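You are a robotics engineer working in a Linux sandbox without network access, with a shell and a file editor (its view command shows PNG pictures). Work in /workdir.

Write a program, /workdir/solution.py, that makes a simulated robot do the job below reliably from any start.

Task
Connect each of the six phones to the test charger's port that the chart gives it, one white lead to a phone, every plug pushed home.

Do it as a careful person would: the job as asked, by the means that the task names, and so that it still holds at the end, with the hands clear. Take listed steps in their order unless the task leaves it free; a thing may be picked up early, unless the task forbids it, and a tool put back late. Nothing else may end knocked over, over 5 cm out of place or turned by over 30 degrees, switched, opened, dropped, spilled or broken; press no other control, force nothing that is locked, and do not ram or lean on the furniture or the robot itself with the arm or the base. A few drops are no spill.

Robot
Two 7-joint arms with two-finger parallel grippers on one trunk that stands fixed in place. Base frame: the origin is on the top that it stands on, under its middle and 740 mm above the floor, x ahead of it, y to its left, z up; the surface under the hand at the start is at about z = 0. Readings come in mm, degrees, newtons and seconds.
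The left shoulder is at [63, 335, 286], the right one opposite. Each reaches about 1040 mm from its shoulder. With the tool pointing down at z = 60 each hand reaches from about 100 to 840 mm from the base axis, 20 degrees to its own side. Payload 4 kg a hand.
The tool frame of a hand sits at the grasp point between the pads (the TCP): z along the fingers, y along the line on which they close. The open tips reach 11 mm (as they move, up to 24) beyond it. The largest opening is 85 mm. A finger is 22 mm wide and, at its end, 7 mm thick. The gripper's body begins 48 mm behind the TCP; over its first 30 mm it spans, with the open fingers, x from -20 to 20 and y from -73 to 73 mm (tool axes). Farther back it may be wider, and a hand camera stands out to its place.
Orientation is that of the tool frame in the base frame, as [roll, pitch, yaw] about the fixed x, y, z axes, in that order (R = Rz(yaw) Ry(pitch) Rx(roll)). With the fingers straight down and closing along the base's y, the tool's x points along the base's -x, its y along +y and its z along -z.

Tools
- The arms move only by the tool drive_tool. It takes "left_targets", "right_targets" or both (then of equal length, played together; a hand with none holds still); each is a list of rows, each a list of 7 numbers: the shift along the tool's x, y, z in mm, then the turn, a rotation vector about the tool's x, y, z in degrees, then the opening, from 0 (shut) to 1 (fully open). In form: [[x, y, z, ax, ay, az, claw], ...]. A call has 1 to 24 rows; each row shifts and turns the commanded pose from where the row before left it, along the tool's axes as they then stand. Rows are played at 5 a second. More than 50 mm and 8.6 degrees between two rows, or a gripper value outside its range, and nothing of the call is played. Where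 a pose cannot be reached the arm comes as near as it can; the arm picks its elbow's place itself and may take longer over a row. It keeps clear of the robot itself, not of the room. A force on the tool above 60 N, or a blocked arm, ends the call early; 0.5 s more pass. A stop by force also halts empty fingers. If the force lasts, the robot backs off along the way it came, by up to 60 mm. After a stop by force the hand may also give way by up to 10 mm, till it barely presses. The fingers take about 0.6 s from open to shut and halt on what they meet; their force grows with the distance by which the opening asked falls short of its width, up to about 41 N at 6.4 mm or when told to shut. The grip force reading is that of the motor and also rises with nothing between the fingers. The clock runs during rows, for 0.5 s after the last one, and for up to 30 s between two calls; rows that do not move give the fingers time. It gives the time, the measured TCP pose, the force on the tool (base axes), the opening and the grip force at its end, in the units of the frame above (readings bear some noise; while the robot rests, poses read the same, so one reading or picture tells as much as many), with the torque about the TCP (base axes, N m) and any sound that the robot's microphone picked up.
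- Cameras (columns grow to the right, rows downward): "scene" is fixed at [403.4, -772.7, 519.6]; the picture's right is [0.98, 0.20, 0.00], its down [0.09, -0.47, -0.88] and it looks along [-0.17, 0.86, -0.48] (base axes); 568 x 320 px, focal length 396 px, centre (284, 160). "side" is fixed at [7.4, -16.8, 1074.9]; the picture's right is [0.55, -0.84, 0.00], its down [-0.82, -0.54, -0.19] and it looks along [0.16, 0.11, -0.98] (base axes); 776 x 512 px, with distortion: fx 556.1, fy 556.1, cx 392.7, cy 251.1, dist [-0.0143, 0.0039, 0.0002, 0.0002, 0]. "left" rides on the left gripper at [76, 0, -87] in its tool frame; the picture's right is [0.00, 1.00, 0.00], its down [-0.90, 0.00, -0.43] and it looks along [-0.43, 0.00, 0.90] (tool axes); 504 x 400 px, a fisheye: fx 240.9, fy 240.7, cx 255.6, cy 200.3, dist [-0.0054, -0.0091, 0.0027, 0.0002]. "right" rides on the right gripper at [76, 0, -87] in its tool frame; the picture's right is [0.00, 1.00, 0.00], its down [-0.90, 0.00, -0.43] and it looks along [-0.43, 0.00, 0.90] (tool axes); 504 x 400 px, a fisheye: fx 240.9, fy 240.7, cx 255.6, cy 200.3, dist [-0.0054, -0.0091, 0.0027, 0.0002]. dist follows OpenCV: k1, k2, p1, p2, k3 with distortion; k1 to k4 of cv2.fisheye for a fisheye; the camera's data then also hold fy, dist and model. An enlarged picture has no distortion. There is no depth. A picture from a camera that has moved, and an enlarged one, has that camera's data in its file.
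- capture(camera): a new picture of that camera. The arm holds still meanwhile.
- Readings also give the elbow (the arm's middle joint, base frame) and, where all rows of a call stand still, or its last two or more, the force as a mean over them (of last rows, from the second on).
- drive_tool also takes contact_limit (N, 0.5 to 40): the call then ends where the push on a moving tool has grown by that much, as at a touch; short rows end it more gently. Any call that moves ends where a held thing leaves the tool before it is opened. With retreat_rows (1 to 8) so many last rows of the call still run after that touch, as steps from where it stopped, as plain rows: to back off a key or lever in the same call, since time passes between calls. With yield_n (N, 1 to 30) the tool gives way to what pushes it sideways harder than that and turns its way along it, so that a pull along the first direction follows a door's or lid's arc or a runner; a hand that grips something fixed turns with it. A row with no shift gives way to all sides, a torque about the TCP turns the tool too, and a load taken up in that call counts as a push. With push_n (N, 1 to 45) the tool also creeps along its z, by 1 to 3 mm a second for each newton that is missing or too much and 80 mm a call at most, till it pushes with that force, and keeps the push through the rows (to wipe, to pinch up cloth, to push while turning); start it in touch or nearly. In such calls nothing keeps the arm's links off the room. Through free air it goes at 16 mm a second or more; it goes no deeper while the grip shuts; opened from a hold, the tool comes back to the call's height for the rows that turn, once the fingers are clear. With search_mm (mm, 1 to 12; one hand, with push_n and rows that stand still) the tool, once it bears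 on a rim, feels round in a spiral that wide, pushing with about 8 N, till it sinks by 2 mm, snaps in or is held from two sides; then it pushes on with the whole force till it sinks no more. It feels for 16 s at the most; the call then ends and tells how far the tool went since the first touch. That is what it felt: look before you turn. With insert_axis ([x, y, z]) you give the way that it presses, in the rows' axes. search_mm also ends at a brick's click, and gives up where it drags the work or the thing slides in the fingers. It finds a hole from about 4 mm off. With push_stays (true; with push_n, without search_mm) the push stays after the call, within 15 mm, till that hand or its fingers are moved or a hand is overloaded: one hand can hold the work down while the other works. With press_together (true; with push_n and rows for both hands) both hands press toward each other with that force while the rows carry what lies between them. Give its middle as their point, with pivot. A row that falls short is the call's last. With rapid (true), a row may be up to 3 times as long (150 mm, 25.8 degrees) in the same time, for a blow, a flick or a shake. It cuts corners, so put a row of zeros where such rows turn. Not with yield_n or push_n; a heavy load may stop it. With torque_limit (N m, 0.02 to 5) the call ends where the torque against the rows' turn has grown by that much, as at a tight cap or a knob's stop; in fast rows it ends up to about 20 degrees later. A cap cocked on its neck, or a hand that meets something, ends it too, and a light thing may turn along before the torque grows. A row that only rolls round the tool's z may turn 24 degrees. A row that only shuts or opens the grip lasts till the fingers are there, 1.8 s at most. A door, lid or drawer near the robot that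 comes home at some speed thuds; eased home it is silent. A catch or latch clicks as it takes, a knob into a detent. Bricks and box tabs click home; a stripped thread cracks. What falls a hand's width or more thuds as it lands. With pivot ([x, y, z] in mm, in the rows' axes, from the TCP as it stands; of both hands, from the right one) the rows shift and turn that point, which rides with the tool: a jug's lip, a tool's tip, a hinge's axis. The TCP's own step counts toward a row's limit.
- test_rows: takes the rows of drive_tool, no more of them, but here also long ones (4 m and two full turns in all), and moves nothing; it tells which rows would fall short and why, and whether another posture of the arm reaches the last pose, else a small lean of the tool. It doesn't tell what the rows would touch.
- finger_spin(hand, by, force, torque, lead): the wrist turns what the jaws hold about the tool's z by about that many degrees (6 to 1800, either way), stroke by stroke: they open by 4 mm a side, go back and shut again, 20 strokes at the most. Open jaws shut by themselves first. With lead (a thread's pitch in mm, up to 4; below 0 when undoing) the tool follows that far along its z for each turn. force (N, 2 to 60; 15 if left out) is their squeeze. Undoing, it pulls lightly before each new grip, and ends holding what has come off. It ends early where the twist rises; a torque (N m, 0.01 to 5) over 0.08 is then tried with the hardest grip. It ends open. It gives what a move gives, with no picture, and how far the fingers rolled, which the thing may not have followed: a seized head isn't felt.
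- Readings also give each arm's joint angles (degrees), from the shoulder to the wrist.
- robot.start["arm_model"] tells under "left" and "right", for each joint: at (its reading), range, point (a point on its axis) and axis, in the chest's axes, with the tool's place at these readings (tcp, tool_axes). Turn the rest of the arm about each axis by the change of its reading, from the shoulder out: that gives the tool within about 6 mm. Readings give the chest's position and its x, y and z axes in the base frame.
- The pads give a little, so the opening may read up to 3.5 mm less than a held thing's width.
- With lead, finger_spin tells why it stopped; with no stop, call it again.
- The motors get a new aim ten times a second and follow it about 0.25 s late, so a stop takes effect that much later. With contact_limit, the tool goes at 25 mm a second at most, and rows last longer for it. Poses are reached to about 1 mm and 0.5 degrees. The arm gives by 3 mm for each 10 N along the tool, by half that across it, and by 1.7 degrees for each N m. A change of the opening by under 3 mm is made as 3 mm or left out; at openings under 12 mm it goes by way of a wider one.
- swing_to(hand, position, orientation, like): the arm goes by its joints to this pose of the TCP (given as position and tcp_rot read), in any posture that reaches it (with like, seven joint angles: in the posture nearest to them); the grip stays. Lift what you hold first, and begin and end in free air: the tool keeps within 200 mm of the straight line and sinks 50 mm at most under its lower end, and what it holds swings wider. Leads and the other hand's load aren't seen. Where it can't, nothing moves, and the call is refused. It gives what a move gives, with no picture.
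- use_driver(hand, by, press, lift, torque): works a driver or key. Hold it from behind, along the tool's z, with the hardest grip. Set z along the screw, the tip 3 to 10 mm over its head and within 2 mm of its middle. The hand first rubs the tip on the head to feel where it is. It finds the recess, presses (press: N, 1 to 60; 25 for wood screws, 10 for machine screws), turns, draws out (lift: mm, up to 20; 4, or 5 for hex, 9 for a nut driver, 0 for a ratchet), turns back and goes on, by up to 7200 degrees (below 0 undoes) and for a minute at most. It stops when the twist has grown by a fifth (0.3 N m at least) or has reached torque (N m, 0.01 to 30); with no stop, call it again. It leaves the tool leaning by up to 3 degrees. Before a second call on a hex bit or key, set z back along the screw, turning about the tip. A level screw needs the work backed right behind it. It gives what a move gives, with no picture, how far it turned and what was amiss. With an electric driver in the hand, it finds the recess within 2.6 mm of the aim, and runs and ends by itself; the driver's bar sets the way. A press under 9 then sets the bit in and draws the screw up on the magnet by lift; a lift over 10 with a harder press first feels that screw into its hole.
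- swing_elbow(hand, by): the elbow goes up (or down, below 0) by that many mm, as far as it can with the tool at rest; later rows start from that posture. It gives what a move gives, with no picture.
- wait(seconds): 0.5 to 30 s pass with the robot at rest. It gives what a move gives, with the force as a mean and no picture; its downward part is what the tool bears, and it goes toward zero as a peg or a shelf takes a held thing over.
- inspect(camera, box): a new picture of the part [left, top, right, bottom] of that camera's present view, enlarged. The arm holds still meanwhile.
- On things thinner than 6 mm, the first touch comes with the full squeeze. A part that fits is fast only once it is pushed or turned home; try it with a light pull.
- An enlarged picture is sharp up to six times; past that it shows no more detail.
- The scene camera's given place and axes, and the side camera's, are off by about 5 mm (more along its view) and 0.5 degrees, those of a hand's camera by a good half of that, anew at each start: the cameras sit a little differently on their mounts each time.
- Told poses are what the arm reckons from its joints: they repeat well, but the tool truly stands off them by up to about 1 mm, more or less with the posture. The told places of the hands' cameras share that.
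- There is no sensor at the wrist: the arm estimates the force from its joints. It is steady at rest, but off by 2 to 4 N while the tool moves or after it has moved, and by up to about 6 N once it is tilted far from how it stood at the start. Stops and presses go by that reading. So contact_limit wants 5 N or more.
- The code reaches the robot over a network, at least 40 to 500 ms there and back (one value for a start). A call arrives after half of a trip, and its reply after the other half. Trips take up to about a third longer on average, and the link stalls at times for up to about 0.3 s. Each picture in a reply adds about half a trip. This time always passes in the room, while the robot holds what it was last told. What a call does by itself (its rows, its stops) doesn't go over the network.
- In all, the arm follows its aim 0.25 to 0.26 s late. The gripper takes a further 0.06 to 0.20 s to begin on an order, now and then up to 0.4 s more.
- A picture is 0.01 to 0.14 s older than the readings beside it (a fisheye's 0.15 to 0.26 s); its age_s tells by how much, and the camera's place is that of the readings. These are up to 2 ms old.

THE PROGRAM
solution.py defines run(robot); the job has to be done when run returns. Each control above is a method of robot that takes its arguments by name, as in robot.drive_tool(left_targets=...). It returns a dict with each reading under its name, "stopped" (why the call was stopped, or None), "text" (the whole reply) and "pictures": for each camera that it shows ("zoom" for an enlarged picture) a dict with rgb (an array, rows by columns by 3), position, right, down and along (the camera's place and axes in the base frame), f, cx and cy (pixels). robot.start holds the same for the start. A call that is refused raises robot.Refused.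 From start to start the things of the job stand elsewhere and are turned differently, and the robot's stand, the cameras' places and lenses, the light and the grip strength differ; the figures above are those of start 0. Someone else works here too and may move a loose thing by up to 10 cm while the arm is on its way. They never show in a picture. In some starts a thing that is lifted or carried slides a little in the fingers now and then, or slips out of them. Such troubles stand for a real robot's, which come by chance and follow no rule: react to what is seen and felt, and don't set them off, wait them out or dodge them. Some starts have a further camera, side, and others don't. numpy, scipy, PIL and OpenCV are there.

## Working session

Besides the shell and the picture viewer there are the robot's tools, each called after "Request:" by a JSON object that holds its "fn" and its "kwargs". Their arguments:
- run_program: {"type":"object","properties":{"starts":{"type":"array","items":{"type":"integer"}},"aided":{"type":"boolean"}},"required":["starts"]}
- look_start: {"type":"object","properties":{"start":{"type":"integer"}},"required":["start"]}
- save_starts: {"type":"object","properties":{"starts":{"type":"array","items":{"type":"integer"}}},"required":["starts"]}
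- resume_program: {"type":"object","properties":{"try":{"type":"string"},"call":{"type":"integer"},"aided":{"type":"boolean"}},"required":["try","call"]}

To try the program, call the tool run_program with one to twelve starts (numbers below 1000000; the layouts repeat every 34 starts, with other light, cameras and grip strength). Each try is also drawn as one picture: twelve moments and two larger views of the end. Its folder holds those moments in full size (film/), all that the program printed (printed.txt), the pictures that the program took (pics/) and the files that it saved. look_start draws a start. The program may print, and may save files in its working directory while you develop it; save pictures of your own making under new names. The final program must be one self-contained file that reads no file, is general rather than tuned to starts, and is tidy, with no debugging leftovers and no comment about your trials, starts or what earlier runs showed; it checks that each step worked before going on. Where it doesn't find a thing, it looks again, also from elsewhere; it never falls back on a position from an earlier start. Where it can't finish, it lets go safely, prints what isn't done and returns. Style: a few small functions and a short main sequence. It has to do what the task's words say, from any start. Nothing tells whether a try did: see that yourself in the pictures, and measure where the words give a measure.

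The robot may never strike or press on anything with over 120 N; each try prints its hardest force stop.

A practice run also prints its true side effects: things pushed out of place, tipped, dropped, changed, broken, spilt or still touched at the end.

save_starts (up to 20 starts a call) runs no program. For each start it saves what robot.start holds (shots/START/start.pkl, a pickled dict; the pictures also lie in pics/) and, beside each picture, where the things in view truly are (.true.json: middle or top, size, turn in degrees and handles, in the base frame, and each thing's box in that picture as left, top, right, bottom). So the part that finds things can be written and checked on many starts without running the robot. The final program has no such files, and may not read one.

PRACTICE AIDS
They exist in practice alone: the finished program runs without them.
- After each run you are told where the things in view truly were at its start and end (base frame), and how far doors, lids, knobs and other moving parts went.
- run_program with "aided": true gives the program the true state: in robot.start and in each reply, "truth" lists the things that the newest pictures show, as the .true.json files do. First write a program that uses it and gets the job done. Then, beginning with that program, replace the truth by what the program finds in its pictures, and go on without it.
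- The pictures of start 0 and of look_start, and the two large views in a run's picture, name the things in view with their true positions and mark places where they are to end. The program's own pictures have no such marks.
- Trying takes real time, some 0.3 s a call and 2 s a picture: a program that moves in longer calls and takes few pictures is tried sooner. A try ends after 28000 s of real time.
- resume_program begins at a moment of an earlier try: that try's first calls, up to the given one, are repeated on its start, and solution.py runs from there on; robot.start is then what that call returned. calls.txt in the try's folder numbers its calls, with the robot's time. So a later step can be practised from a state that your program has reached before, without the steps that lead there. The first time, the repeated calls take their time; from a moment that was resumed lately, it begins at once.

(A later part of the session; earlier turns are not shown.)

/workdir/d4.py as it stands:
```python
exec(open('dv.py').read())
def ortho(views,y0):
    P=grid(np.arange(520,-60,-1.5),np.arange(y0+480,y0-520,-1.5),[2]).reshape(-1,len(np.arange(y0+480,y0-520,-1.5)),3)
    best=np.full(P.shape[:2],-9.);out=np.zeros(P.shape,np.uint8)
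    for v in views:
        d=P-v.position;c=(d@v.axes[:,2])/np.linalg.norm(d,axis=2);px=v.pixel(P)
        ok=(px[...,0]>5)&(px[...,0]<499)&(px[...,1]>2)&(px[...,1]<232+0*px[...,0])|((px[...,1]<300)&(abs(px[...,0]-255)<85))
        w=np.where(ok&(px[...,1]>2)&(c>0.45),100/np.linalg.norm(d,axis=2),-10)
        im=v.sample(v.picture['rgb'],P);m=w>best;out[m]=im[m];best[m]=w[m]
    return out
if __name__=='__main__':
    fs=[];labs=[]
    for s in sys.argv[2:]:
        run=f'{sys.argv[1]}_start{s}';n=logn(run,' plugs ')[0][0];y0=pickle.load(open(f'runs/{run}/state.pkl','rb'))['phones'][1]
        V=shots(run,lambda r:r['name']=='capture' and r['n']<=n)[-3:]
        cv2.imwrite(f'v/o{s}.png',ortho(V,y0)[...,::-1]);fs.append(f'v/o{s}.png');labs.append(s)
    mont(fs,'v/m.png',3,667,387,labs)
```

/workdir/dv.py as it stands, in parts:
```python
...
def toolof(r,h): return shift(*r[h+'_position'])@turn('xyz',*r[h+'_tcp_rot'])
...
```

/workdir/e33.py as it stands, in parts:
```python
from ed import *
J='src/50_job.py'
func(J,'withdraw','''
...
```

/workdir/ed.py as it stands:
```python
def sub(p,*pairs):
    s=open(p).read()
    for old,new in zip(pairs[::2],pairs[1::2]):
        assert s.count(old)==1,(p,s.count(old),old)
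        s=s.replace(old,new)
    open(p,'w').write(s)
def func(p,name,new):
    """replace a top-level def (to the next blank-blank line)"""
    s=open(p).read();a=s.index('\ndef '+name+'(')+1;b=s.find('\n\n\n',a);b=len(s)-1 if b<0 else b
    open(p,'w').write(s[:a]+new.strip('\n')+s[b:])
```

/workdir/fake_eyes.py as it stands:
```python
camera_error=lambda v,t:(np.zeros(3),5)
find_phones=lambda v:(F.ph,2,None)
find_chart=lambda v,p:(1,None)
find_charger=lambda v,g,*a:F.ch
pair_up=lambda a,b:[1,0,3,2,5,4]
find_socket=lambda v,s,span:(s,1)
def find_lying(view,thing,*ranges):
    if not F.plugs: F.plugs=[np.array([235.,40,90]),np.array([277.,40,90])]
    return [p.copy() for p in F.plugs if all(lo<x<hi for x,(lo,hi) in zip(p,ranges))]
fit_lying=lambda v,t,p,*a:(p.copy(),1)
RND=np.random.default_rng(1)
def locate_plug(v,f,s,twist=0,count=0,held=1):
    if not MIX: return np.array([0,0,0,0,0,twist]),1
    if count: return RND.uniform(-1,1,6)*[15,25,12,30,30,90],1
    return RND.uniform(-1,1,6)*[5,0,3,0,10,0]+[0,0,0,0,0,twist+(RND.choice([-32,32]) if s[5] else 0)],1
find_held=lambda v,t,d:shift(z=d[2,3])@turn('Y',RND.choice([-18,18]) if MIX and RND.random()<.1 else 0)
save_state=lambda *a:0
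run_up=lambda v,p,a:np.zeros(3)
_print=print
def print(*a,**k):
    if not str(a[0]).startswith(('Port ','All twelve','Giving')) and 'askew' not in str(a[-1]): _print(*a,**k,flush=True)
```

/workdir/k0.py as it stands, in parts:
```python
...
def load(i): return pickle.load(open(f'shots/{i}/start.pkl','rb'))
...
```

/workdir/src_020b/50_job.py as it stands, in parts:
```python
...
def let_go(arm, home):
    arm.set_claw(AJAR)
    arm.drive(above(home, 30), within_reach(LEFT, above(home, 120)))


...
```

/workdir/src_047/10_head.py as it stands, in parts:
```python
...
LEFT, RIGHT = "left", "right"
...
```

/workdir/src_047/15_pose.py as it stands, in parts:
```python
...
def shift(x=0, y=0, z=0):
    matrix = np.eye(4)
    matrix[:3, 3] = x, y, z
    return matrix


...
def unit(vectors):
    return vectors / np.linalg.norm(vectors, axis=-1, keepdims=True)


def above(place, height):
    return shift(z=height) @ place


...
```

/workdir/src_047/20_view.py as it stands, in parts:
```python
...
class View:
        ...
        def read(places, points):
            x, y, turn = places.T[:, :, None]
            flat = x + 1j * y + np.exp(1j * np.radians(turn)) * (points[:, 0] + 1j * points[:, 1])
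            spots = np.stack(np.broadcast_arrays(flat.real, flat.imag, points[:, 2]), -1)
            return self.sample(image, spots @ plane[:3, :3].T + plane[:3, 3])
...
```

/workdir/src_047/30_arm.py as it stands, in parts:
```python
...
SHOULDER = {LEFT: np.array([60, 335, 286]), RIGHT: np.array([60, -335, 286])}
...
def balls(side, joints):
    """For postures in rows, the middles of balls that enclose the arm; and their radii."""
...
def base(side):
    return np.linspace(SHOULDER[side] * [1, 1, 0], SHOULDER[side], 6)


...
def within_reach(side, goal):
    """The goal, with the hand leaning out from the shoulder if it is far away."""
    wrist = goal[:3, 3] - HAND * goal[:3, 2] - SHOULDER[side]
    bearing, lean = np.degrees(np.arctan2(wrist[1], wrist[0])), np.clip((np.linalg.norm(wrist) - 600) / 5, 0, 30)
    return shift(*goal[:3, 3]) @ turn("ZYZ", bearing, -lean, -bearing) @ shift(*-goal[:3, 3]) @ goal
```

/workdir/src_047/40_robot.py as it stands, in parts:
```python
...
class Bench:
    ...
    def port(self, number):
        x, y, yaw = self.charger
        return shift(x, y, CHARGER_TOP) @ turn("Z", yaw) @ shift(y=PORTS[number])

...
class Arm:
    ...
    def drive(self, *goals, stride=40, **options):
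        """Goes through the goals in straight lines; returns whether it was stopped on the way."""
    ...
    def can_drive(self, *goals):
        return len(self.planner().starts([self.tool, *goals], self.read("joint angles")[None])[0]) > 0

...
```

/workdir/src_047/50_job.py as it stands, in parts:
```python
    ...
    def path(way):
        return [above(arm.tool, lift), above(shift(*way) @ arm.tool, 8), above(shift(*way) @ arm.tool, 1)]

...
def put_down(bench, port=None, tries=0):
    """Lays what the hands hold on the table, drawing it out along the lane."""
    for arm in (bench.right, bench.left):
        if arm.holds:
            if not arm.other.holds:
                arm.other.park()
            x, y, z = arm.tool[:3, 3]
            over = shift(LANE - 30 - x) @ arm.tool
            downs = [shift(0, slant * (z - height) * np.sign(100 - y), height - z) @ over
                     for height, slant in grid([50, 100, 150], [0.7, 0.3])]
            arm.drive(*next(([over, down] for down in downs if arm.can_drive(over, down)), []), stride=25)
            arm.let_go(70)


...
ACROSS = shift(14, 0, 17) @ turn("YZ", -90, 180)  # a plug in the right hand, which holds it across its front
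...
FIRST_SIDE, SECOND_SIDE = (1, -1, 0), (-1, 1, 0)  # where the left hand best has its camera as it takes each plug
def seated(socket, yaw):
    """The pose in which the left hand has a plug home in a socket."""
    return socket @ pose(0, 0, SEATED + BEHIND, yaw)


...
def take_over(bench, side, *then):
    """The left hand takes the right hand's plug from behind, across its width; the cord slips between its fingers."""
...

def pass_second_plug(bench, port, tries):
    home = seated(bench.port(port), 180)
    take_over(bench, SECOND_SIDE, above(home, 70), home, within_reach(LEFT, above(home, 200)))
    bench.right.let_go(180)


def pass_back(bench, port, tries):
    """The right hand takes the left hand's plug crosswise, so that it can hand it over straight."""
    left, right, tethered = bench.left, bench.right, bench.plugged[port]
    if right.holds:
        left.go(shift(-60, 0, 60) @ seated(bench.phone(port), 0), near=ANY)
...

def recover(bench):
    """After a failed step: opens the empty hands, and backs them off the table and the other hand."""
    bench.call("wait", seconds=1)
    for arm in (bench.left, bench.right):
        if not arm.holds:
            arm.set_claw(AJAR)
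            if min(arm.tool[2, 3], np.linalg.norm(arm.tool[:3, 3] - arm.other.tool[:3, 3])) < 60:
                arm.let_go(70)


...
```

```bash
cd /workdir && for r in 030_start79 037_start147 039_start181; do echo == $r; grep -E "REFUSED|TROUBLE|pass_second" runs/$r/log.txt | cut -c1-200 | head -30; done; cat hb.py; cat > q1.py <<'E'
exec(open('hb.py').read())
for run in ['047_start215','039_start181','037_start147','030_start79']:
    print(run)
    R=rec(run)
    for r in R:
        if r['name']=='swing_to' and r['args']['hand']=='left' and 'left_position' in r and 180<r['left_position'][2]<235 and r['left_position'][0]<280:
            print(r['n'],np.round(r['left_position']),np.round(r['left_tcp_rot']),np.round(r['left_joint angles']),'R',np.round(r['right_position']),np.round(r['right_joint angles']))
E
python3 q1.py
```

```text
== 030_start79
 80   198 --- 1 pass_second_plug
169   475 TROUBLE 2 take_lead the fingers did not get the plug
249   695 --- 2 pass_second_plug
250   695   REFUSED swing_to it found no way there; nothing moved [-16.3 21.3 7.2 83.2 -1.30 78.6 23.8] [89.3 -30.7 52.6 135.5 26.6 66.8 127.8] [236.7 324.2 214.2]
251   699   REFUSED swing_to it found no way there; nothing moved [34.9 -5.6 29.5 109.9 12.9 72.8 76.9] [89.3 -30.7 52.6 135.5 26.6 66.8 127.8] [236.7 324.2 214.2]
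252   701   REFUSED swing_to it found no way there; nothing moved [59.6 -19.5 40.6 123.8 20.2 69.7 103.9] [89.3 -30.7 52.6 135.5 26.6 66.8 127.8] [236.7 324.2 214.2]
253   703   REFUSED swing_to it found no way there; nothing moved [72.2 -26.7 46.2 130.8 24.5 68.3 117.0] [89.3 -30.7 52.6 135.5 26.6 66.8 127.8] [236.7 324.2 214.2]
254   706   REFUSED swing_to it found no way there; nothing moved [79.1 -24.3 45.8 123.3 32.8 45.0 111.4] [89.3 -30.7 52.6 135.5 26.6 66.8 127.8] [236.7 324.2 214.2]
255   708   REFUSED swing_to it found no way there; nothing moved [90.9 -28.6 33.4 117.9 36.3 56.4 115.3] [108.0 -45.5 50.7 135.5 34.4 79.7 105.4] [236.7 324.2 214.2]
378  1050 --- 4 pass_second_plug
465  1253 --- 3 pass_second_plug
563  1572 TROUBLE 6 take_lead the fingers did not get the plug
626  1720 --- 6 pass_second_plug
716  1929 --- 5 pass_second_plug
747  1992   REFUSED swing_to it found no way there; nothing moved [-47.4 -10.3 -56.7 140.7 49.7 -13.8 -5.5] [-13.1 -8.4 -10.6 96.7 -2.5 71.5 2.7] [420.0 -335.0 420.0]
== 037_start147
 84   209 --- 1 pass_second_plug
174   488 TROUBLE 2 take_lead the fingers did not get the plug
256   716 --- 2 pass_second_plug
383  1089 --- 4 pass_second_plug
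398  1111 TROUBLE 4 plug_charger the plug sits askew in the fingers
410  1124 --- 4 pass_second_plug
502  1337 --- 3 pass_second_plug
518  1375 TROUBLE 3 plug_charger the plug sits askew in the fingers
530  1388 --- 3 pass_second_plug
633  1741 TROUBLE 6 take_lead the fingers did not get the plug
655  1809 TROUBLE 6 take_lead stopped in row 5 (right hand): the held thing left the tool; the commanded pose is now the measured one
718  1959 --- 6 pass_second_plug
810  2172 --- 5 pass_second_plug
== 039_start181
 84   201 --- 1 pass_second_plug
174   468 TROUBLE 2 take_lead the fingers did not get the plug
255   672 --- 2 pass_second_plug
310   857 TROUBLE 4 take_lead it no longer lies there
341   986 TROUBLE 4 take_lead the fingers did not get the plug
403  1140 --- 4 pass_second_plug
454  1259 TROUBLE 3 take_lead stopped in row 5 (right hand): the held thing left the tool; the commanded pose is now the measured one
516  1416 --- 3 pass_second_plug
568  1557 TROUBLE 6 take_lead the fingers did not get the plug
629  1706 --- 6 pass_second_plug
689  1906 TROUBLE 5 take_lead it no longer lies there
720  2021 TROUBLE 5 take_lead it no longer lies there
795  2321 TROUBLE 5 take_lead it no longer lies there
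859  2474 --- 5 pass_second_plug
exec(open('/workdir/d4.py').read().split("\nif __name__")[0])
def note(*a): pass
def benchat(run,n):
    R=rec(run);st=pickle.load(open(f'runs/{run}/state.pkl','rb'))
    last=[r for r in R if r['n']<=n and 'left_position' in r][-1]
    class Rb: start=dict(last,pictures=pickle.load(open('shots/0/start.pkl','rb'))['pictures'])
    b=Bench(Rb);b.phones,b.charger,b.pairs=st['phones'],st['charger'],st['pairs']
    for m,l in logn(run,'plug_charger'):
        if m<n and '--- ' in l: b.plugged[int(l.split()[3])-1]=2
    return b
def nums(s): return np.array(re.findall(r'-?\d+\.?\d*',s),float)
047_start215
87 [241. 373. 217.] [180.   0. 180.] [ 74. -33.  54. 135.  29.  68. 144.] R [266. 357. 110.] [ 41.  77. -30. 102.  39. -70.  21.]
91 [242. 369. 218.] [ 179.   -1. -180.] [ 79. -33.  57. 134.  30.  70. 140.] R [266. 357. 110.] [ 41.  77. -30. 102.  39. -70.  21.]
202 [101. 550. 213.] [170.   4.  73.] [-35.  -1.  57. 128.  -8.  60.  23.] R [ 420. -335.  420.] [ 9. -8.  9. 97.  1. 72. -1.]
039_start181
85 [242. 372. 219.] [ 180.   -0. -180.] [ 75. -32.  55. 135.  28.  68. 144.] R [268. 355. 112.] [ 40.  77. -30. 103.  39. -69.  21.]
198 [102. 549. 213.] [170.   4.  74.] [-36.  -1.  56. 128.  -8.  60.  22.] R [ 420. -335.  420.] [ 9. -8.  8. 97.  2. 72. -1.]
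256 [238. 326. 214.] [-180.    0.  180.] [ 86. -33.  53. 137.  28.  67. 130.] R [263. 309. 107.] [ 34.  80. -33. 110.  42. -72.  28.]
404 [231. 244. 214.] [ 180.    0. -180.] [106. -26.  56. 135.  24.  62. 115.] R [256. 227. 107.] [ 28.  79. -28. 122.  49. -81.  32.]
517 [235. 216. 220.] [180.   0. 180.] [ -65.  -33.  -61.  130.  -30.   70. -160.] R [260. 199. 112.] [ 25.  79. -27. 126.  51. -82.  34.]
630 [238. 137. 224.] [-180.    0.  180.] [-31.  12. -87. 122.  14.  58. 117.] R [263. 120. 117.] [  9.  84. -28. 134.  62. -77.  44.]
860 [238.  59. 224.] [ 180.    0. -180.] [ 24.  11. -38. 113.   8.  58. 114.] R [263.  42. 117.] [-18.  94. -37. 139.  72. -51.  52.]
037_start147
85 [244. 369. 218.] [-180.    0.  180.] [ 76. -33.  56. 135.  29.  68. 143.] R [270. 352. 110.] [ 40.  77. -29. 103.  39. -70.  20.]
257 [242. 326. 214.] [-180.    0.  180.] [ 88. -32.  54. 136.  28.  67. 130.] R [266. 309. 106.] [ 34.  79. -32. 110.  43. -71.  27.]
384 [244. 254. 215.] [180.   0. 180.] [104. -25.  58. 134.  24.  62. 120.] R [269. 237. 108.] [ 28.  79. -28. 120.  48. -79.  30.]
387 [242. 248. 217.] [179.   1. 180.] [106. -26.  57. 134.  25.  63. 116.] R [269. 237. 108.] [ 28.  79. -28. 120.  48. -79.  30.]
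411 [240. 245. 217.] [180.   0. 180.] [106. -25.  57. 134.  24.  63. 117.] R [266. 228. 111.] [ 28.  78. -28. 122.  49. -80.  31.]
503 [237. 224. 212.] [180.   0. 180.] [ -67.  -33.  -62.  131.  -30.   69. -158.] R [262. 207. 105.] [ 25.  80. -27. 124.  51. -81.  34.]
507 [237. 207. 214.] [ 172.   -1. -180.] [-38.  15. -92. 126.  21.  64. 114.] R [262. 207. 105.] [ 25.  80. -27. 124.  51. -81.  34.]
535 [238. 216. 221.] [-180.    1.  180.] [ -47.   36. -115.  130.   35.   70.   95.] R [264. 199. 111.] [ 24.  80. -27. 125.  52. -81.  34.]
719 [238. 140. 219.] [180.   0. 180.] [-23.   5. -73. 123.   6.  56. 127.] R [262. 123. 112.] [ 10.  84. -28. 133.  62. -77.  43.]
811 [240.  58. 218.] [ 180.    0. -180.] [ 24.  12. -38. 114.   9.  57. 113.] R [266.  41. 111.] [-19.  94. -37. 138.  74. -51.  52.]
030_start79
81 [241. 368. 219.] [180.   0. 180.] [ 74. -32.  54. 135.  28.  68. 144.] R [266. 351. 113.] [ 40.  77. -30. 104.  39. -70.  21.]
85 [242. 364. 220.] [178.  -1. 180.] [ 80. -33.  55. 135.  30.  70. 138.] R [266. 351. 112.] [ 40.  77. -30. 104.  39. -70.  21.]
256 [237. 324. 214.] [ 180.    1. -180.] [ 83. -30.  51. 137.  26.  65. 133.] R [262. 308. 107.] [ 34.  80. -33. 110.  43. -72.  28.]
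379 [234. 238. 225.] [-180.   -0.  180.] [106. -26.  55. 133.  23.  65. 116.] R [260. 222. 118.] [ 28.  78. -28. 124.  48. -80.  32.]
466 [233. 214. 216.] [180.   0. 180.] [ -66.  -34.  -61.  130.  -31.   70. -160.] R [258. 197. 109.] [ 25.  80. -27. 126.  52. -82.  34.]
627 [239. 147. 218.] [-180.    0. -180.] [-33.  12. -87. 124.  14.  57. 118.] R [265. 131. 112.] [ 10.  84. -29. 132.  62. -76.  42.]
717 [240.  53. 223.] [ 180.   -0. -180.] [ 27.  12. -34. 113.   8.  58. 115.] R [264.  36. 116.] [ -6.  85. -22. 139.  77. -71.  45.]
```

View /workdir/runs/047_start215/film.png

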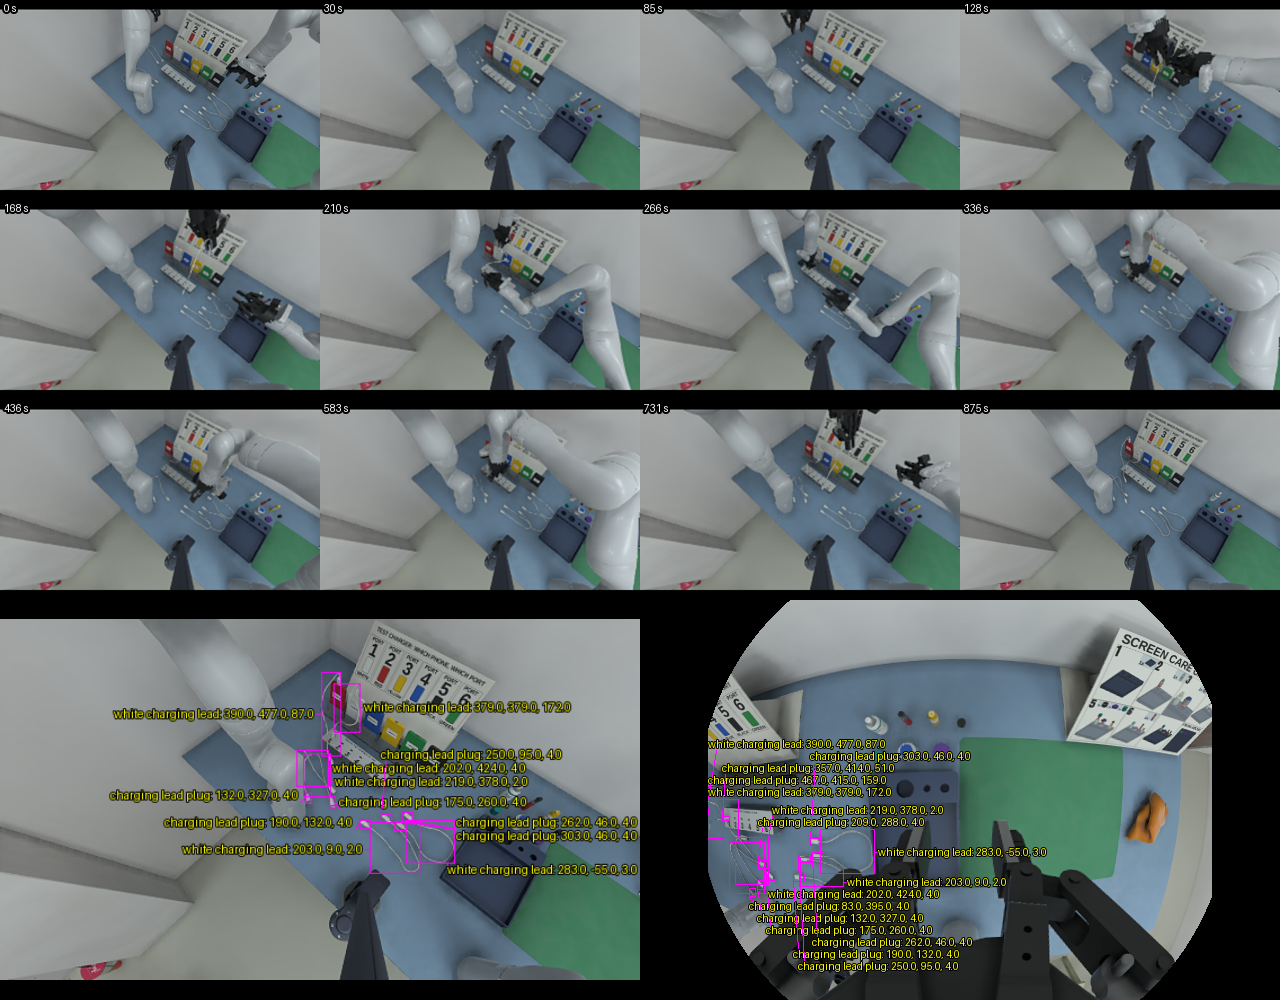

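```bash
cd /workdir && cat > q2.py <<'E'
exec(open('hb.py').read())
import glob,os
seen={}
for d in sorted(glob.glob('runs/0[34]*_start*')):
    s=int(d.split('start')[1])
    if os.path.exists(d+'/state.pkl'):
        st=pickle.load(open(d+'/state.pkl','rb'))
        if st.get('charger') is not None: seen.setdefault(s%34,[]).append((st['phones'].round(),st['charger'].round(),d[5:]))
for l in sorted(seen):
    print(l,seen[l][-1],len(seen[l]), np.ptp([x[1] for x in seen[l]],axis=0))
E
python3 q2.py; grep -h REFUSED runs/0[34]*/log.txt | grep -v "420.0 -335.0\|520.0 335.0" | sed 's/.*\] \[/[/' | sort | uniq -c | sort -k3 -n | awk '{print}' | head -100 | paste - - - 
```

```text
0 (array([422.,  45.,  -0.]), array([332.,  24.,  -1.]), '047_start204') 3 [3. 1. 0.]
1 (array([466.,  95.,   0.]), array([370., 105.,  -9.]), '047_start205') 3 [2. 2. 0.]
2 (array([469.,  -6.,   0.]), array([354., -26.,   1.]), '047_start206') 3 [1. 4. 2.]
3 (array([470., 393.,   0.]), array([371., 397.,  12.]), '047_start207') 3 [3. 3. 1.]
4 (array([469.,  96.,  -1.]), array([370.,  94.,   0.]), '047_start208') 3 [3. 3. 0.]
5 (array([421.,  43.,   0.]), array([334.,  36.,  -5.]), '047_start209') 3 [4. 1. 1.]
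6 (array([469.,  43.,   0.]), array([365.,  47.,   8.]), '047_start210') 3 [1. 2. 1.]
7 (array([469.,  -4.,   0.]), array([387., -17.,   4.]), '047_start211') 5 [3. 3. 1.]
8 (array([472.,  -7.,   0.]), array([361.,   1.,  -2.]), '043_start178') 3 [2. 1. 0.]
9 (array([469.,  -6.,   1.]), array([367., -10.,  13.]), '043_start179') 3 [2. 2. 0.]
10 (array([468.,  94.,   0.]), array([380.,  70.,  -2.]), '043_start180') 3 [0. 2. 0.]
11 (array([469., 297.,  -2.]), array([353., 307.,  -0.]), '047_start215') 4 [2. 2. 2.]
12 (array([472.,  -4.,   0.]), array([368.,   8.,  14.]), '043_start182') 3 [2. 2. 0.]
13 (array([466., 193.,   1.]), array([383., 178.,   8.]), '047_start217') 4 [2. 4. 2.]
14 (array([467.,  45.,   0.]), array([374.,  66.,   6.]), '043_start184') 3 [3. 4. 0.]
15 (array([422.,  -5.,  -0.]), array([335.,   4.,   8.]), '043_start185') 3 [3. 0. 0.]
16 (array([471.,  45.,   0.]), array([386.,  58.,   7.]), '043_start186') 3 [3. 2. 2.]
17 (array([418.,  44.,   0.]), array([309.,  24.,   0.]), '043_start187') 3 [4. 4. 0.]
18 (array([420.,  41.,   0.]), array([309.,  49.,  -3.]), '043_start188') 3 [3. 3. 0.]
19 (array([472.,  -6.,   0.]), array([389., -10.,   2.]), '047_start223') 4 [4. 3. 2.]
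20 (array([469.,  -7.,   0.]), array([377.,  -4.,  -7.]), '043_start190') 3 [2. 3. 1.]
21 (array([468.,  -6.,   0.]), array([359.,  -1.,  11.]), '043_start191') 3 [2. 2. 1.]
22 (array([471., 196.,   0.]), array([367., 179.,  11.]), '038_start158') 2 [3. 3. 1.]
23 (array([469.,  -6.,   1.]), array([354., -20.,  -8.]), '038_start159') 2 [1. 0. 1.]
24 (array([469.,  -2.,   1.]), array([346.,  -3.,  -2.]), '038_start160') 2 [1. 0. 1.]
25 (array([471., 395.,   0.]), array([368., 398., -14.]), '038_start161') 2 [3. 1. 1.]
26 (array([468.,  93.,   0.]), array([379.,  88.,   6.]), '038_start162') 2 [6. 1. 1.]
27 (array([468.,  -4.,   0.]), array([381.,  -3.,  -8.]), '038_start163') 2 [4. 1. 0.]
28 (array([467.,  98.,  -1.]), array([378.,  95.,   3.]), '038_start164') 2 [1. 1. 0.]
29 (array([470.,  -7.,  -0.]), array([351.,   1.,   1.]), '047_start181181') 3 [2. 0. 1.]
30 (array([469., 192.,   0.]), array([353., 185.,   9.]), '038_start166') 2 [1. 2. 1.]
31 (array([469.,  -7.,   0.]), array([377.,  -5.,   3.]), '038_start167') 2 [4. 0. 0.]
32 (array([467.,  -5.,   0.]), array([369., -14.,  -7.]), '039_start168') 2 [1. 1. 1.]
33 (array([420.,  44.,  -0.]), array([331.,  64.,  -2.]), '039_start169') 2 [2. 1. 0.]
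      1 [358.2 -381.7 389.3]	      1 [236.6 -140.0 489.6]	      1 [354.8 -113.2 453.3]
      1 [355.4 -113.2 451.9]	      1 [353.2 -112.4 457.9]	      1 [351.7 -112.2 454.9]
      1 [354.2 -112.1 449.7]	      1 [357.0 -111.3 459.3]	      1 [357.3 -110.1 457.9]
      1 [353.0 -109.9 442.6]	      1 [349.0 -109.7 438.9]	      1 [351.9 -108.3 439.7]
      1 [360.8 -108.3 455.7]	      1 [353.3 -108.2 453.0]	      1 [360.6 -108.0 455.2]
      1 [360.0 -107.3 452.6]	      1 [360.0 -106.5 460.1]	      1 [265.0 -19.0 404.3]
     45 [265.0 135.7 452.9]	     15 [239.0 164.9 409.1]	      6 [236.7 324.2 214.2]
      8 [235.2 329.4 211.6]	     10 [235.2 329.5 211.6]	
```

```bash
cd /workdir && cat fake.py; cat x6.py; cat build.py
```

```text
"""kinematic rehearsal of the real program: python3 fake.py layouts..."""
import sys,glob,pickle,time,traceback
exec(''.join(open(f).read() for f in sorted(glob.glob('/workdir/src/*.py'))))
import warnings;warnings.simplefilter('ignore')
np.set_printoptions(precision=0,suppress=True,linewidth=200)
D=pickle.load(open('/workdir/v/lay.pkl','rb'));V='-v' in sys.argv;MIX='-m' in sys.argv
def note(*a):
    if a and a[0] in('TROUBLE','GIVING UP','drag'): print('  ',F.i,*a)
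    if a and a[0]=='pick': F.styles.append(a[4][1][0]+('' if a[4][2] else 'D'))
snap=overview=note
O={LEFT:RIGHT,RIGHT:LEFT}
def who(): return '/'.join(f.name for f in traceback.extract_stack() if f.name not in('<module>','run','connect','call','drive','swing','who','swing_to','drive_tool','check','main','attempt','go','park','set_claw','let_go','<genexpr>'))
class Fake:
    class Refused(Exception): pass
    def __init__(s,i):
        s.i=i;s.start=pickle.load(open(f'/workdir/shots/{i}/start.pkl','rb'));s.ph,s.ch,P=D[i];s.plugs=[np.array(p[:3]) for p in P]
        s.q={h:np.array(s.start[h+'_joint angles']) for h in O};s.T={h:shift(*s.start[h+'_position'])@turn('xyz',*s.start[h+'_tcp_rot']) for h in O};s.op={h:85 for h in O};s.t=0;s.worst=[]
        s.boxes=furniture(s.ph,[(shift(*s.ch[:2],35)@turn('Z',s.ch[2])@shift(y=p))[:3,3] for p in PORTS]);s.fetches=0;s.styles=[];s.held=None;s.n=0
    def rep(s,**k):
        r=dict(stopped=None,text='',clock=s.t)
        for h in O: r.update({h+'_position':s.T[h][:3,3],h+'_tcp_rot':Rotation.from_matrix(s.T[h][:3,:3]).as_euler('xyz',degrees=True),h+'_joint angles':s.q[h],h+'_opening':s.op[h],h+'_contact_force':[0,0,0]})
        return {**r,**k}
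    def check(s,h,Q,kind,extra=''):
        m,r=balls(h,np.array(Q));g=np.linalg.norm(np.maximum(np.maximum(s.boxes[:,0]-m[:,:,None],m[:,:,None]-s.boxes[:,1]),0),axis=3)-r[:,None]
        o=obstacle(O[h],s.q[O[h]]);a=(np.linalg.norm(m[:,:,None]-o[:,:3],axis=3)-o[:,3]).min(2)-r
        if kind=='rows': a=a[:,:-8];g=g[:,:-3]
        k=np.unravel_index(g.argmin(),g.shape);bad=g.min()<(15 if kind=='swing' else 3) or a.min()<10 or extra
        if bad or V and kind=='swing': print(f'  {s.i} {who()} {h[0]} {kind} room {g.min():.0f} (box{k[2]} ball{k[1]} at{k[0]}) arm {a.min():.0f} {extra}',s.T[h][:3,3],Q[-1])
    def swing_to(s,hand,position,orientation,like):
        q=np.array(like);Q=s.q[hand]+(q-s.q[hand])*np.linspace(0,1,21)[:,None];pp=chain(hand,Q)[2]
        dev=np.linalg.norm(pp-np.linspace(pp[0],pp[-1],21),axis=1).max();sink=min(pp[0,2],pp[-1,2])-pp[:,2].min()
        s.t+=abs(q-s.q[hand]).max()/20+.8;s.T[hand]=shift(*position)@turn('xyz',*orientation)
        s.check(hand,Q[1:],'swing',f'dev {dev:.0f} sink {sink:.0f}' if dev>195 or sink>48 else '');s.q[hand]=q;return s.rep()
    def drive_tool(s,**k):
        for h in O:
            rows=k.get(h+'_targets')
            if not rows: continue
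            Q=[];ok=True
            for r in rows:
                M=shift(*r[:3]);M[:3,:3]=Rotation.from_rotvec(r[3:6],degrees=True).as_matrix();s.T[h]=s.T[h]@M
                q,g=follow(h,s.q[h][None],s.T[h]);s.q[h]=q[0];Q.append(q[0]);ok&=g[0]
                was=s.op[h];low=s.T[h][2,3]<48 and abs(s.T[h][2,2])>.5;p=s.T[h][:2,3]
                if r[6]==0 and was>17:
                    s.n+=1;s.op[h]=13 if h==LEFT or low else (8,13,14.6)[s.n//2%3 if MIX and 'catch' in who() else 0]
                    if low:
                        s.held=s.plugs.pop(int(np.argmin([np.linalg.norm(o[:2]-p) for o in s.plugs])));s.at=p.copy()
                        s.twin=s.held if not s.plugs else s.plugs.pop(int(np.argmin([abs(np.linalg.norm(o[:2]-s.held[:2])-42)+abs(o[2]-s.held[2]) for o in s.plugs])))
                elif r[6]>0:
                    s.op[h]=r[6]*85
                    if was<17 and low: s.plugs+=[s.held+[*(p-s.at),0],s.twin];s.fetches+=1
            s.t+=len(rows)*.2+.5
            if 'push_n' in k: s.T[h][2,3]-=5
            if 'contact_limit' in k and 'touch' in who(): s.touches=getattr(s,'touches',0)+1;s.T[h][2,3]+=6 if 'aim' in who() else 4.7
            s.check(h,Q,'rows','' if ok else 'LIMIT')
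        return s.rep(text='heard: snap' if 'push_n' in k else '')
    def capture(s,camera,box=None):
        T=s.T[camera];return dict(stopped=None,text='',pictures={n:dict(rgb=np.zeros((4,4,3),np.uint8),position=(T@[76,0,-87,1])[:3],right=T[:3,1],down=T[:3,:3]@[-.9,0,-.43],along=T[:3,:3]@[-.43,0,.9]) for n in(camera,'zoom')})
    inspect=capture
    def wait(s,seconds): s.t+=seconds;return s.rep()
exec(open('/workdir/fake_eyes.py').read())
for i in [int(a) for a in sys.argv[1:] if a.isdigit()]:
    F=Fake(i);t=time.time();n=len(F.plugs)
    try: run(F)
    except Trouble as e: print('  ',i,'TROUBLE',e,[f.name for f in traceback.extract_tb(e.__traceback__)][2:],[p[:3] for p in F.plugs])
    if V or '-t' in sys.argv: print(i,F.ph,F.ch,n,'T',round(F.t),'cpu',round(time.time()-t),*F.styles)

def locate(robot):
    import glob
    for f in glob.glob('/workdir/runs/0[2-9]*_start*/rec.pkl'):
        if f.split('/')[3] not in RUNS: continue
        for r in pickle.load(open(f, 'rb')):
            if 'left_position' in r and abs(r['clock'] - robot.start['clock']) < 3 and np.allclose(r['left_joint angles'], robot.start['left_joint angles'], atol=.3): return f[:-8], r['n']
RUNS = ['043_start183']
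def DEV(robot):
    run, n = locate(robot); note(run, n)
    b = resumed(robot, run + '/state.pkl', [0 if robot.start[h + '_opening'] < 17 else AJAR for h in (LEFT, RIGHT)])
    port = None; count = 0
    for l in open(run + '/log.txt'):
        if l.split()[0].isdigit() and int(l.split()[0]) <= n:
            if '--- ' in l: port = int(l.split()[3]) - 1
            if 'heard: snap' in l: b.plugged[port] += 1
            if ' plugs ' in l: b.lying = list(np.array(re.findall(r'-?\d+\.?\d*', l.split('(')[1]), float).reshape(-1, 3))
    note(b.plugged); b.left.grip = shift(z=BEHIND)
    for port in [p for p in sorted(range(6), key=lambda port: -catch_spot(b, port)[1, 3]) if b.plugged[p] < 2][:2]:
        connect(b, port)
    clear(b); note('FINISHED', b.plugged)
import sys,glob,re
code=''.join(open(f).read() for f in sorted(glob.glob('/workdir/src/*.py')))
if sys.argv[1]=='final':
    code=''.join(l for l in code.splitlines(True) if not re.match(r'\s*(note|snap|overview)\(',l))
else:
    code+=f'\nSNAPS={"nosnap" not in sys.argv};DEV=None\n'+open('/workdir/dev_tail.py').read()
    for a in sys.argv[2:]:
        if a.endswith('.py'): code+=open(a).read()
compile(code,'s','exec');open('/workdir/solution.py','w').write(code);print(len(code.splitlines()),'lines')
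```

```bash
cd /workdir && cat > e1.py <<'E'
from ed import *
p='src/50_job.py'
func(p,'pass_second_plug','''def pass_second_plug(bench, port, tries):
    """A plug that waits right before the left shoulder is first moved out, to make room for the left hand's camera."""
    right, home = bench.right, seated(bench.port(port), 180)
    outward = (right.tool @ ACROSS)[:2, 3] - SHOULDER[LEFT][:2]
    lacking = 213 + 6 * min(tries, 2) - np.linalg.norm(outward)
    if lacking > 1:
        right.drive(shift(*unit(outward) * lacking) @ right.tool)
    take_over(bench, SECOND_SIDE, above(home, 70), home, within_reach(LEFT, above(home, 200)))
    right.let_go(180)
''')
sub(p,'''            arm.drive(*next(([over, down] for down in downs if arm.can_drive(over, down)), []), stride=25)
''','''            ways = ([over, down] for down in downs if arm.can_drive(over, down, down @ shift(z=-70)))
            arm.drive(*next(ways, []), stride=25)
''')
sub(p,'''            recover(bench)
''','''            with suppress(Trouble):
                recover(bench)
''')
E
python3 e1.py; diff src_047/50_job.py src/50_job.py
cat > q3.py <<'E'
exec(open('hb.py').read())
import glob
# own gaps at accepted take-over swings
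rows=[]
for d in sorted(glob.glob('runs/0[34]*_start*')):
    s=int(d.split('start')[1])
    if s%34 not in (3,11,25,13,22,30): continue
    try: R=rec(d[5:])
    except Exception as e: continue
    for r in R:
        if r['name']=='swing_to' and r['args']['hand']=='left' and 'left_position' in r and 180<r['left_position'][2]<245 and 200<r['left_position'][0]<280 and r['right_position'][2]<140:
            q=np.array(r['left_joint angles'])[None];m,rad=balls(LEFT,q)
            trunk=np.r_[m[0,:4],base(LEFT)]
            own=(np.linalg.norm(m[0,-12:,None]-trunk[None],axis=2).min(1)-50-rad[-12:]).min()
            pl=(toolof(r,'right')@ACROSS)[:2,3]
            rows.append((round(own,1),d[5:],r['n'],np.round(r['left_position']),round(np.linalg.norm(pl-SHOULDER[LEFT][:2]))))
for x in sorted(rows,key=lambda x:x[0])[:25]: print(*x)
for q in ([87.4,-30.7,53.0,135.9,26.5,66.2,129.8],[89.3,-30.7,52.6,135.5,26.6,66.8,127.8]):
    m,rad=balls(LEFT,np.array([q]));trunk=np.r_[m[0,:4],base(LEFT)];print((np.linalg.norm(m[0,-12:,None]-trunk[None],axis=2).min(1)-50-rad[-12:]).min())
E
python3 q3.py
```

```text
264c264,265
<             arm.drive(*next(([over, down] for down in downs if arm.can_drive(over, down)), []), stride=25)
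---
>             ways = ([over, down] for down in downs if arm.can_drive(over, down, down @ shift(z=-70)))
>             arm.drive(*next(ways, []), stride=25)
347c348,353
<     home = seated(bench.port(port), 180)
---
>     """A plug that waits right before the left shoulder is first moved out, to make room for the left hand's camera."""
>     right, home = bench.right, seated(bench.port(port), 180)
>     outward = (right.tool @ ACROSS)[:2, 3] - SHOULDER[LEFT][:2]
>     lacking = 213 + 6 * min(tries, 2) - np.linalg.norm(outward)
>     if lacking > 1:
>         right.drive(shift(*unit(outward) * lacking) @ right.tool)
349c355
<     bench.right.let_go(180)
---
>     right.let_go(180)
627c633,634
<             recover(bench)
---
>             with suppress(Trouble):
>                 recover(bench)
18.7 030_start79 256 [237. 324. 214.] 202
19.3 038_start161 411 [234. 309. 216.] 201
20.3 039_start181 256 [238. 326. 214.] 203
23.3 047_start207 353 [240. 337. 218.] 205
23.7 030_start71 414 [238. 303. 217.] 205
24.3 039_start173 411 [238. 304. 216.] 205
24.4 037_start147 257 [242. 326. 214.] 207
24.5 039_start173 321 [240. 334. 217.] 205
24.9 047_start207 447 [239. 308. 217.] 205
25.4 030_start71 328 [241. 333. 219.] 206
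27.2 038_start161 323 [242. 338. 218.] 206
27.5 030_start93 311 [242. 338. 219.] 207
28.5 030_start93 399 [242. 308. 220.] 209
33.4 030_start79 81 [241. 368. 219.] 209
33.9 030_start79 85 [242. 364. 220.] 209
34.4 047_start215 87 [241. 373. 217.] 210
35.8 039_start181 85 [242. 372. 219.] 211
35.8 047_start215 91 [242. 369. 218.] 210
36.0 037_start147 85 [244. 369. 218.] 213
43.9 039_start181 404 [231. 244. 214.] 216
46.8 037_start147 384 [244. 254. 215.] 224
49.4 037_start147 387 [242. 248. 217.] 224
50.7 037_start147 411 [240. 245. 217.] 225
52.0 038_start161 500 [232. 234. 220.] 221
52.2 030_start79 379 [234. 238. 225.] 222
23.276269297369637
25.002962225896624
```

```bash
cd /workdir; (python3 fake.py 11 25 -t > f1.txt 2>&1 &) ; python3 fake.py 3 0 -t; sleep 20; cat f1.txt
```

```text
   3 drag (array([117., 660., -63.]), Style(penalty=250, side='left', ahead=-12, flip=0, tilt=0, skew=0)) 8
3 [468. 394.   0.] [370. 402.  12.] 12 T 1203 cpu 111 l l lD l r r r
  0 take_lead/pick r rows room 1 (box10 ball21 at2) arm 294  [ 99. -54.  24.] [ 50.  40. -45. 137.  68.  30. 100.]
  0 take_lead/pick r rows room 1 (box10 ball21 at0) arm 295  [ 99. -54.  24.] [ 50.  40. -45. 137.  68.  30. 100.]
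0 [418.  46.   0.] [332.  24.  -0.] 12 T 1079 cpu 72 r r r r r r
   11 drag (array([190., 259., -90.]), Style(penalty=0, side='right', ahead=14, flip=0, tilt=0, skew=0)) 8
   11 drag (array([208., 289., -81.]), Style(penalty=0, side='right', ahead=14, flip=0, tilt=0, skew=0)) 8
   11 drag (array([198., 258., -89.]), Style(penalty=0, side='right', ahead=14, flip=0, tilt=0, skew=0)) 8
   11 drag (array([216., 534., -82.]), Style(penalty=250, side='left', ahead=-12, flip=0, tilt=0, skew=0)) 8
  11 take_lead/looks l swing room 10 (box1 ball13 at0) arm 575  [122. 515. 228.] [-14.  13.  71. 121. -11.  75.  -5.]
11 [469. 291.  -0.] [357. 306.  -1.] 12 T 1290 cpu 148 l rD rD rD lD l r r r r
   25 drag (array([ 82., 663., -73.]), Style(penalty=250, side='left', ahead=-12, flip=0, tilt=0, skew=0)) 8
```

```bash
cd /workdir && sleep 45; cat f1.txt | tail -2; pgrep -f fake.py; cp -r src src_048; python3 build.py final && cp solution.py final_048.py && python3 -c "import solution" && grep -nE "note\(|overview|pickle|snap\(|open\(" solution.py; awk 'length>120' solution.py | wc -l
```

```text
   25 drag (array([ 82., 663., -73.]), Style(penalty=250, side='left', ahead=-12, flip=0, tilt=0, skew=0)) 8
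25 [469. 395.   0.] [368. 396. -15.] 10 T 1190 cpu 101 l l lD l r r r
1357 lines
0
```

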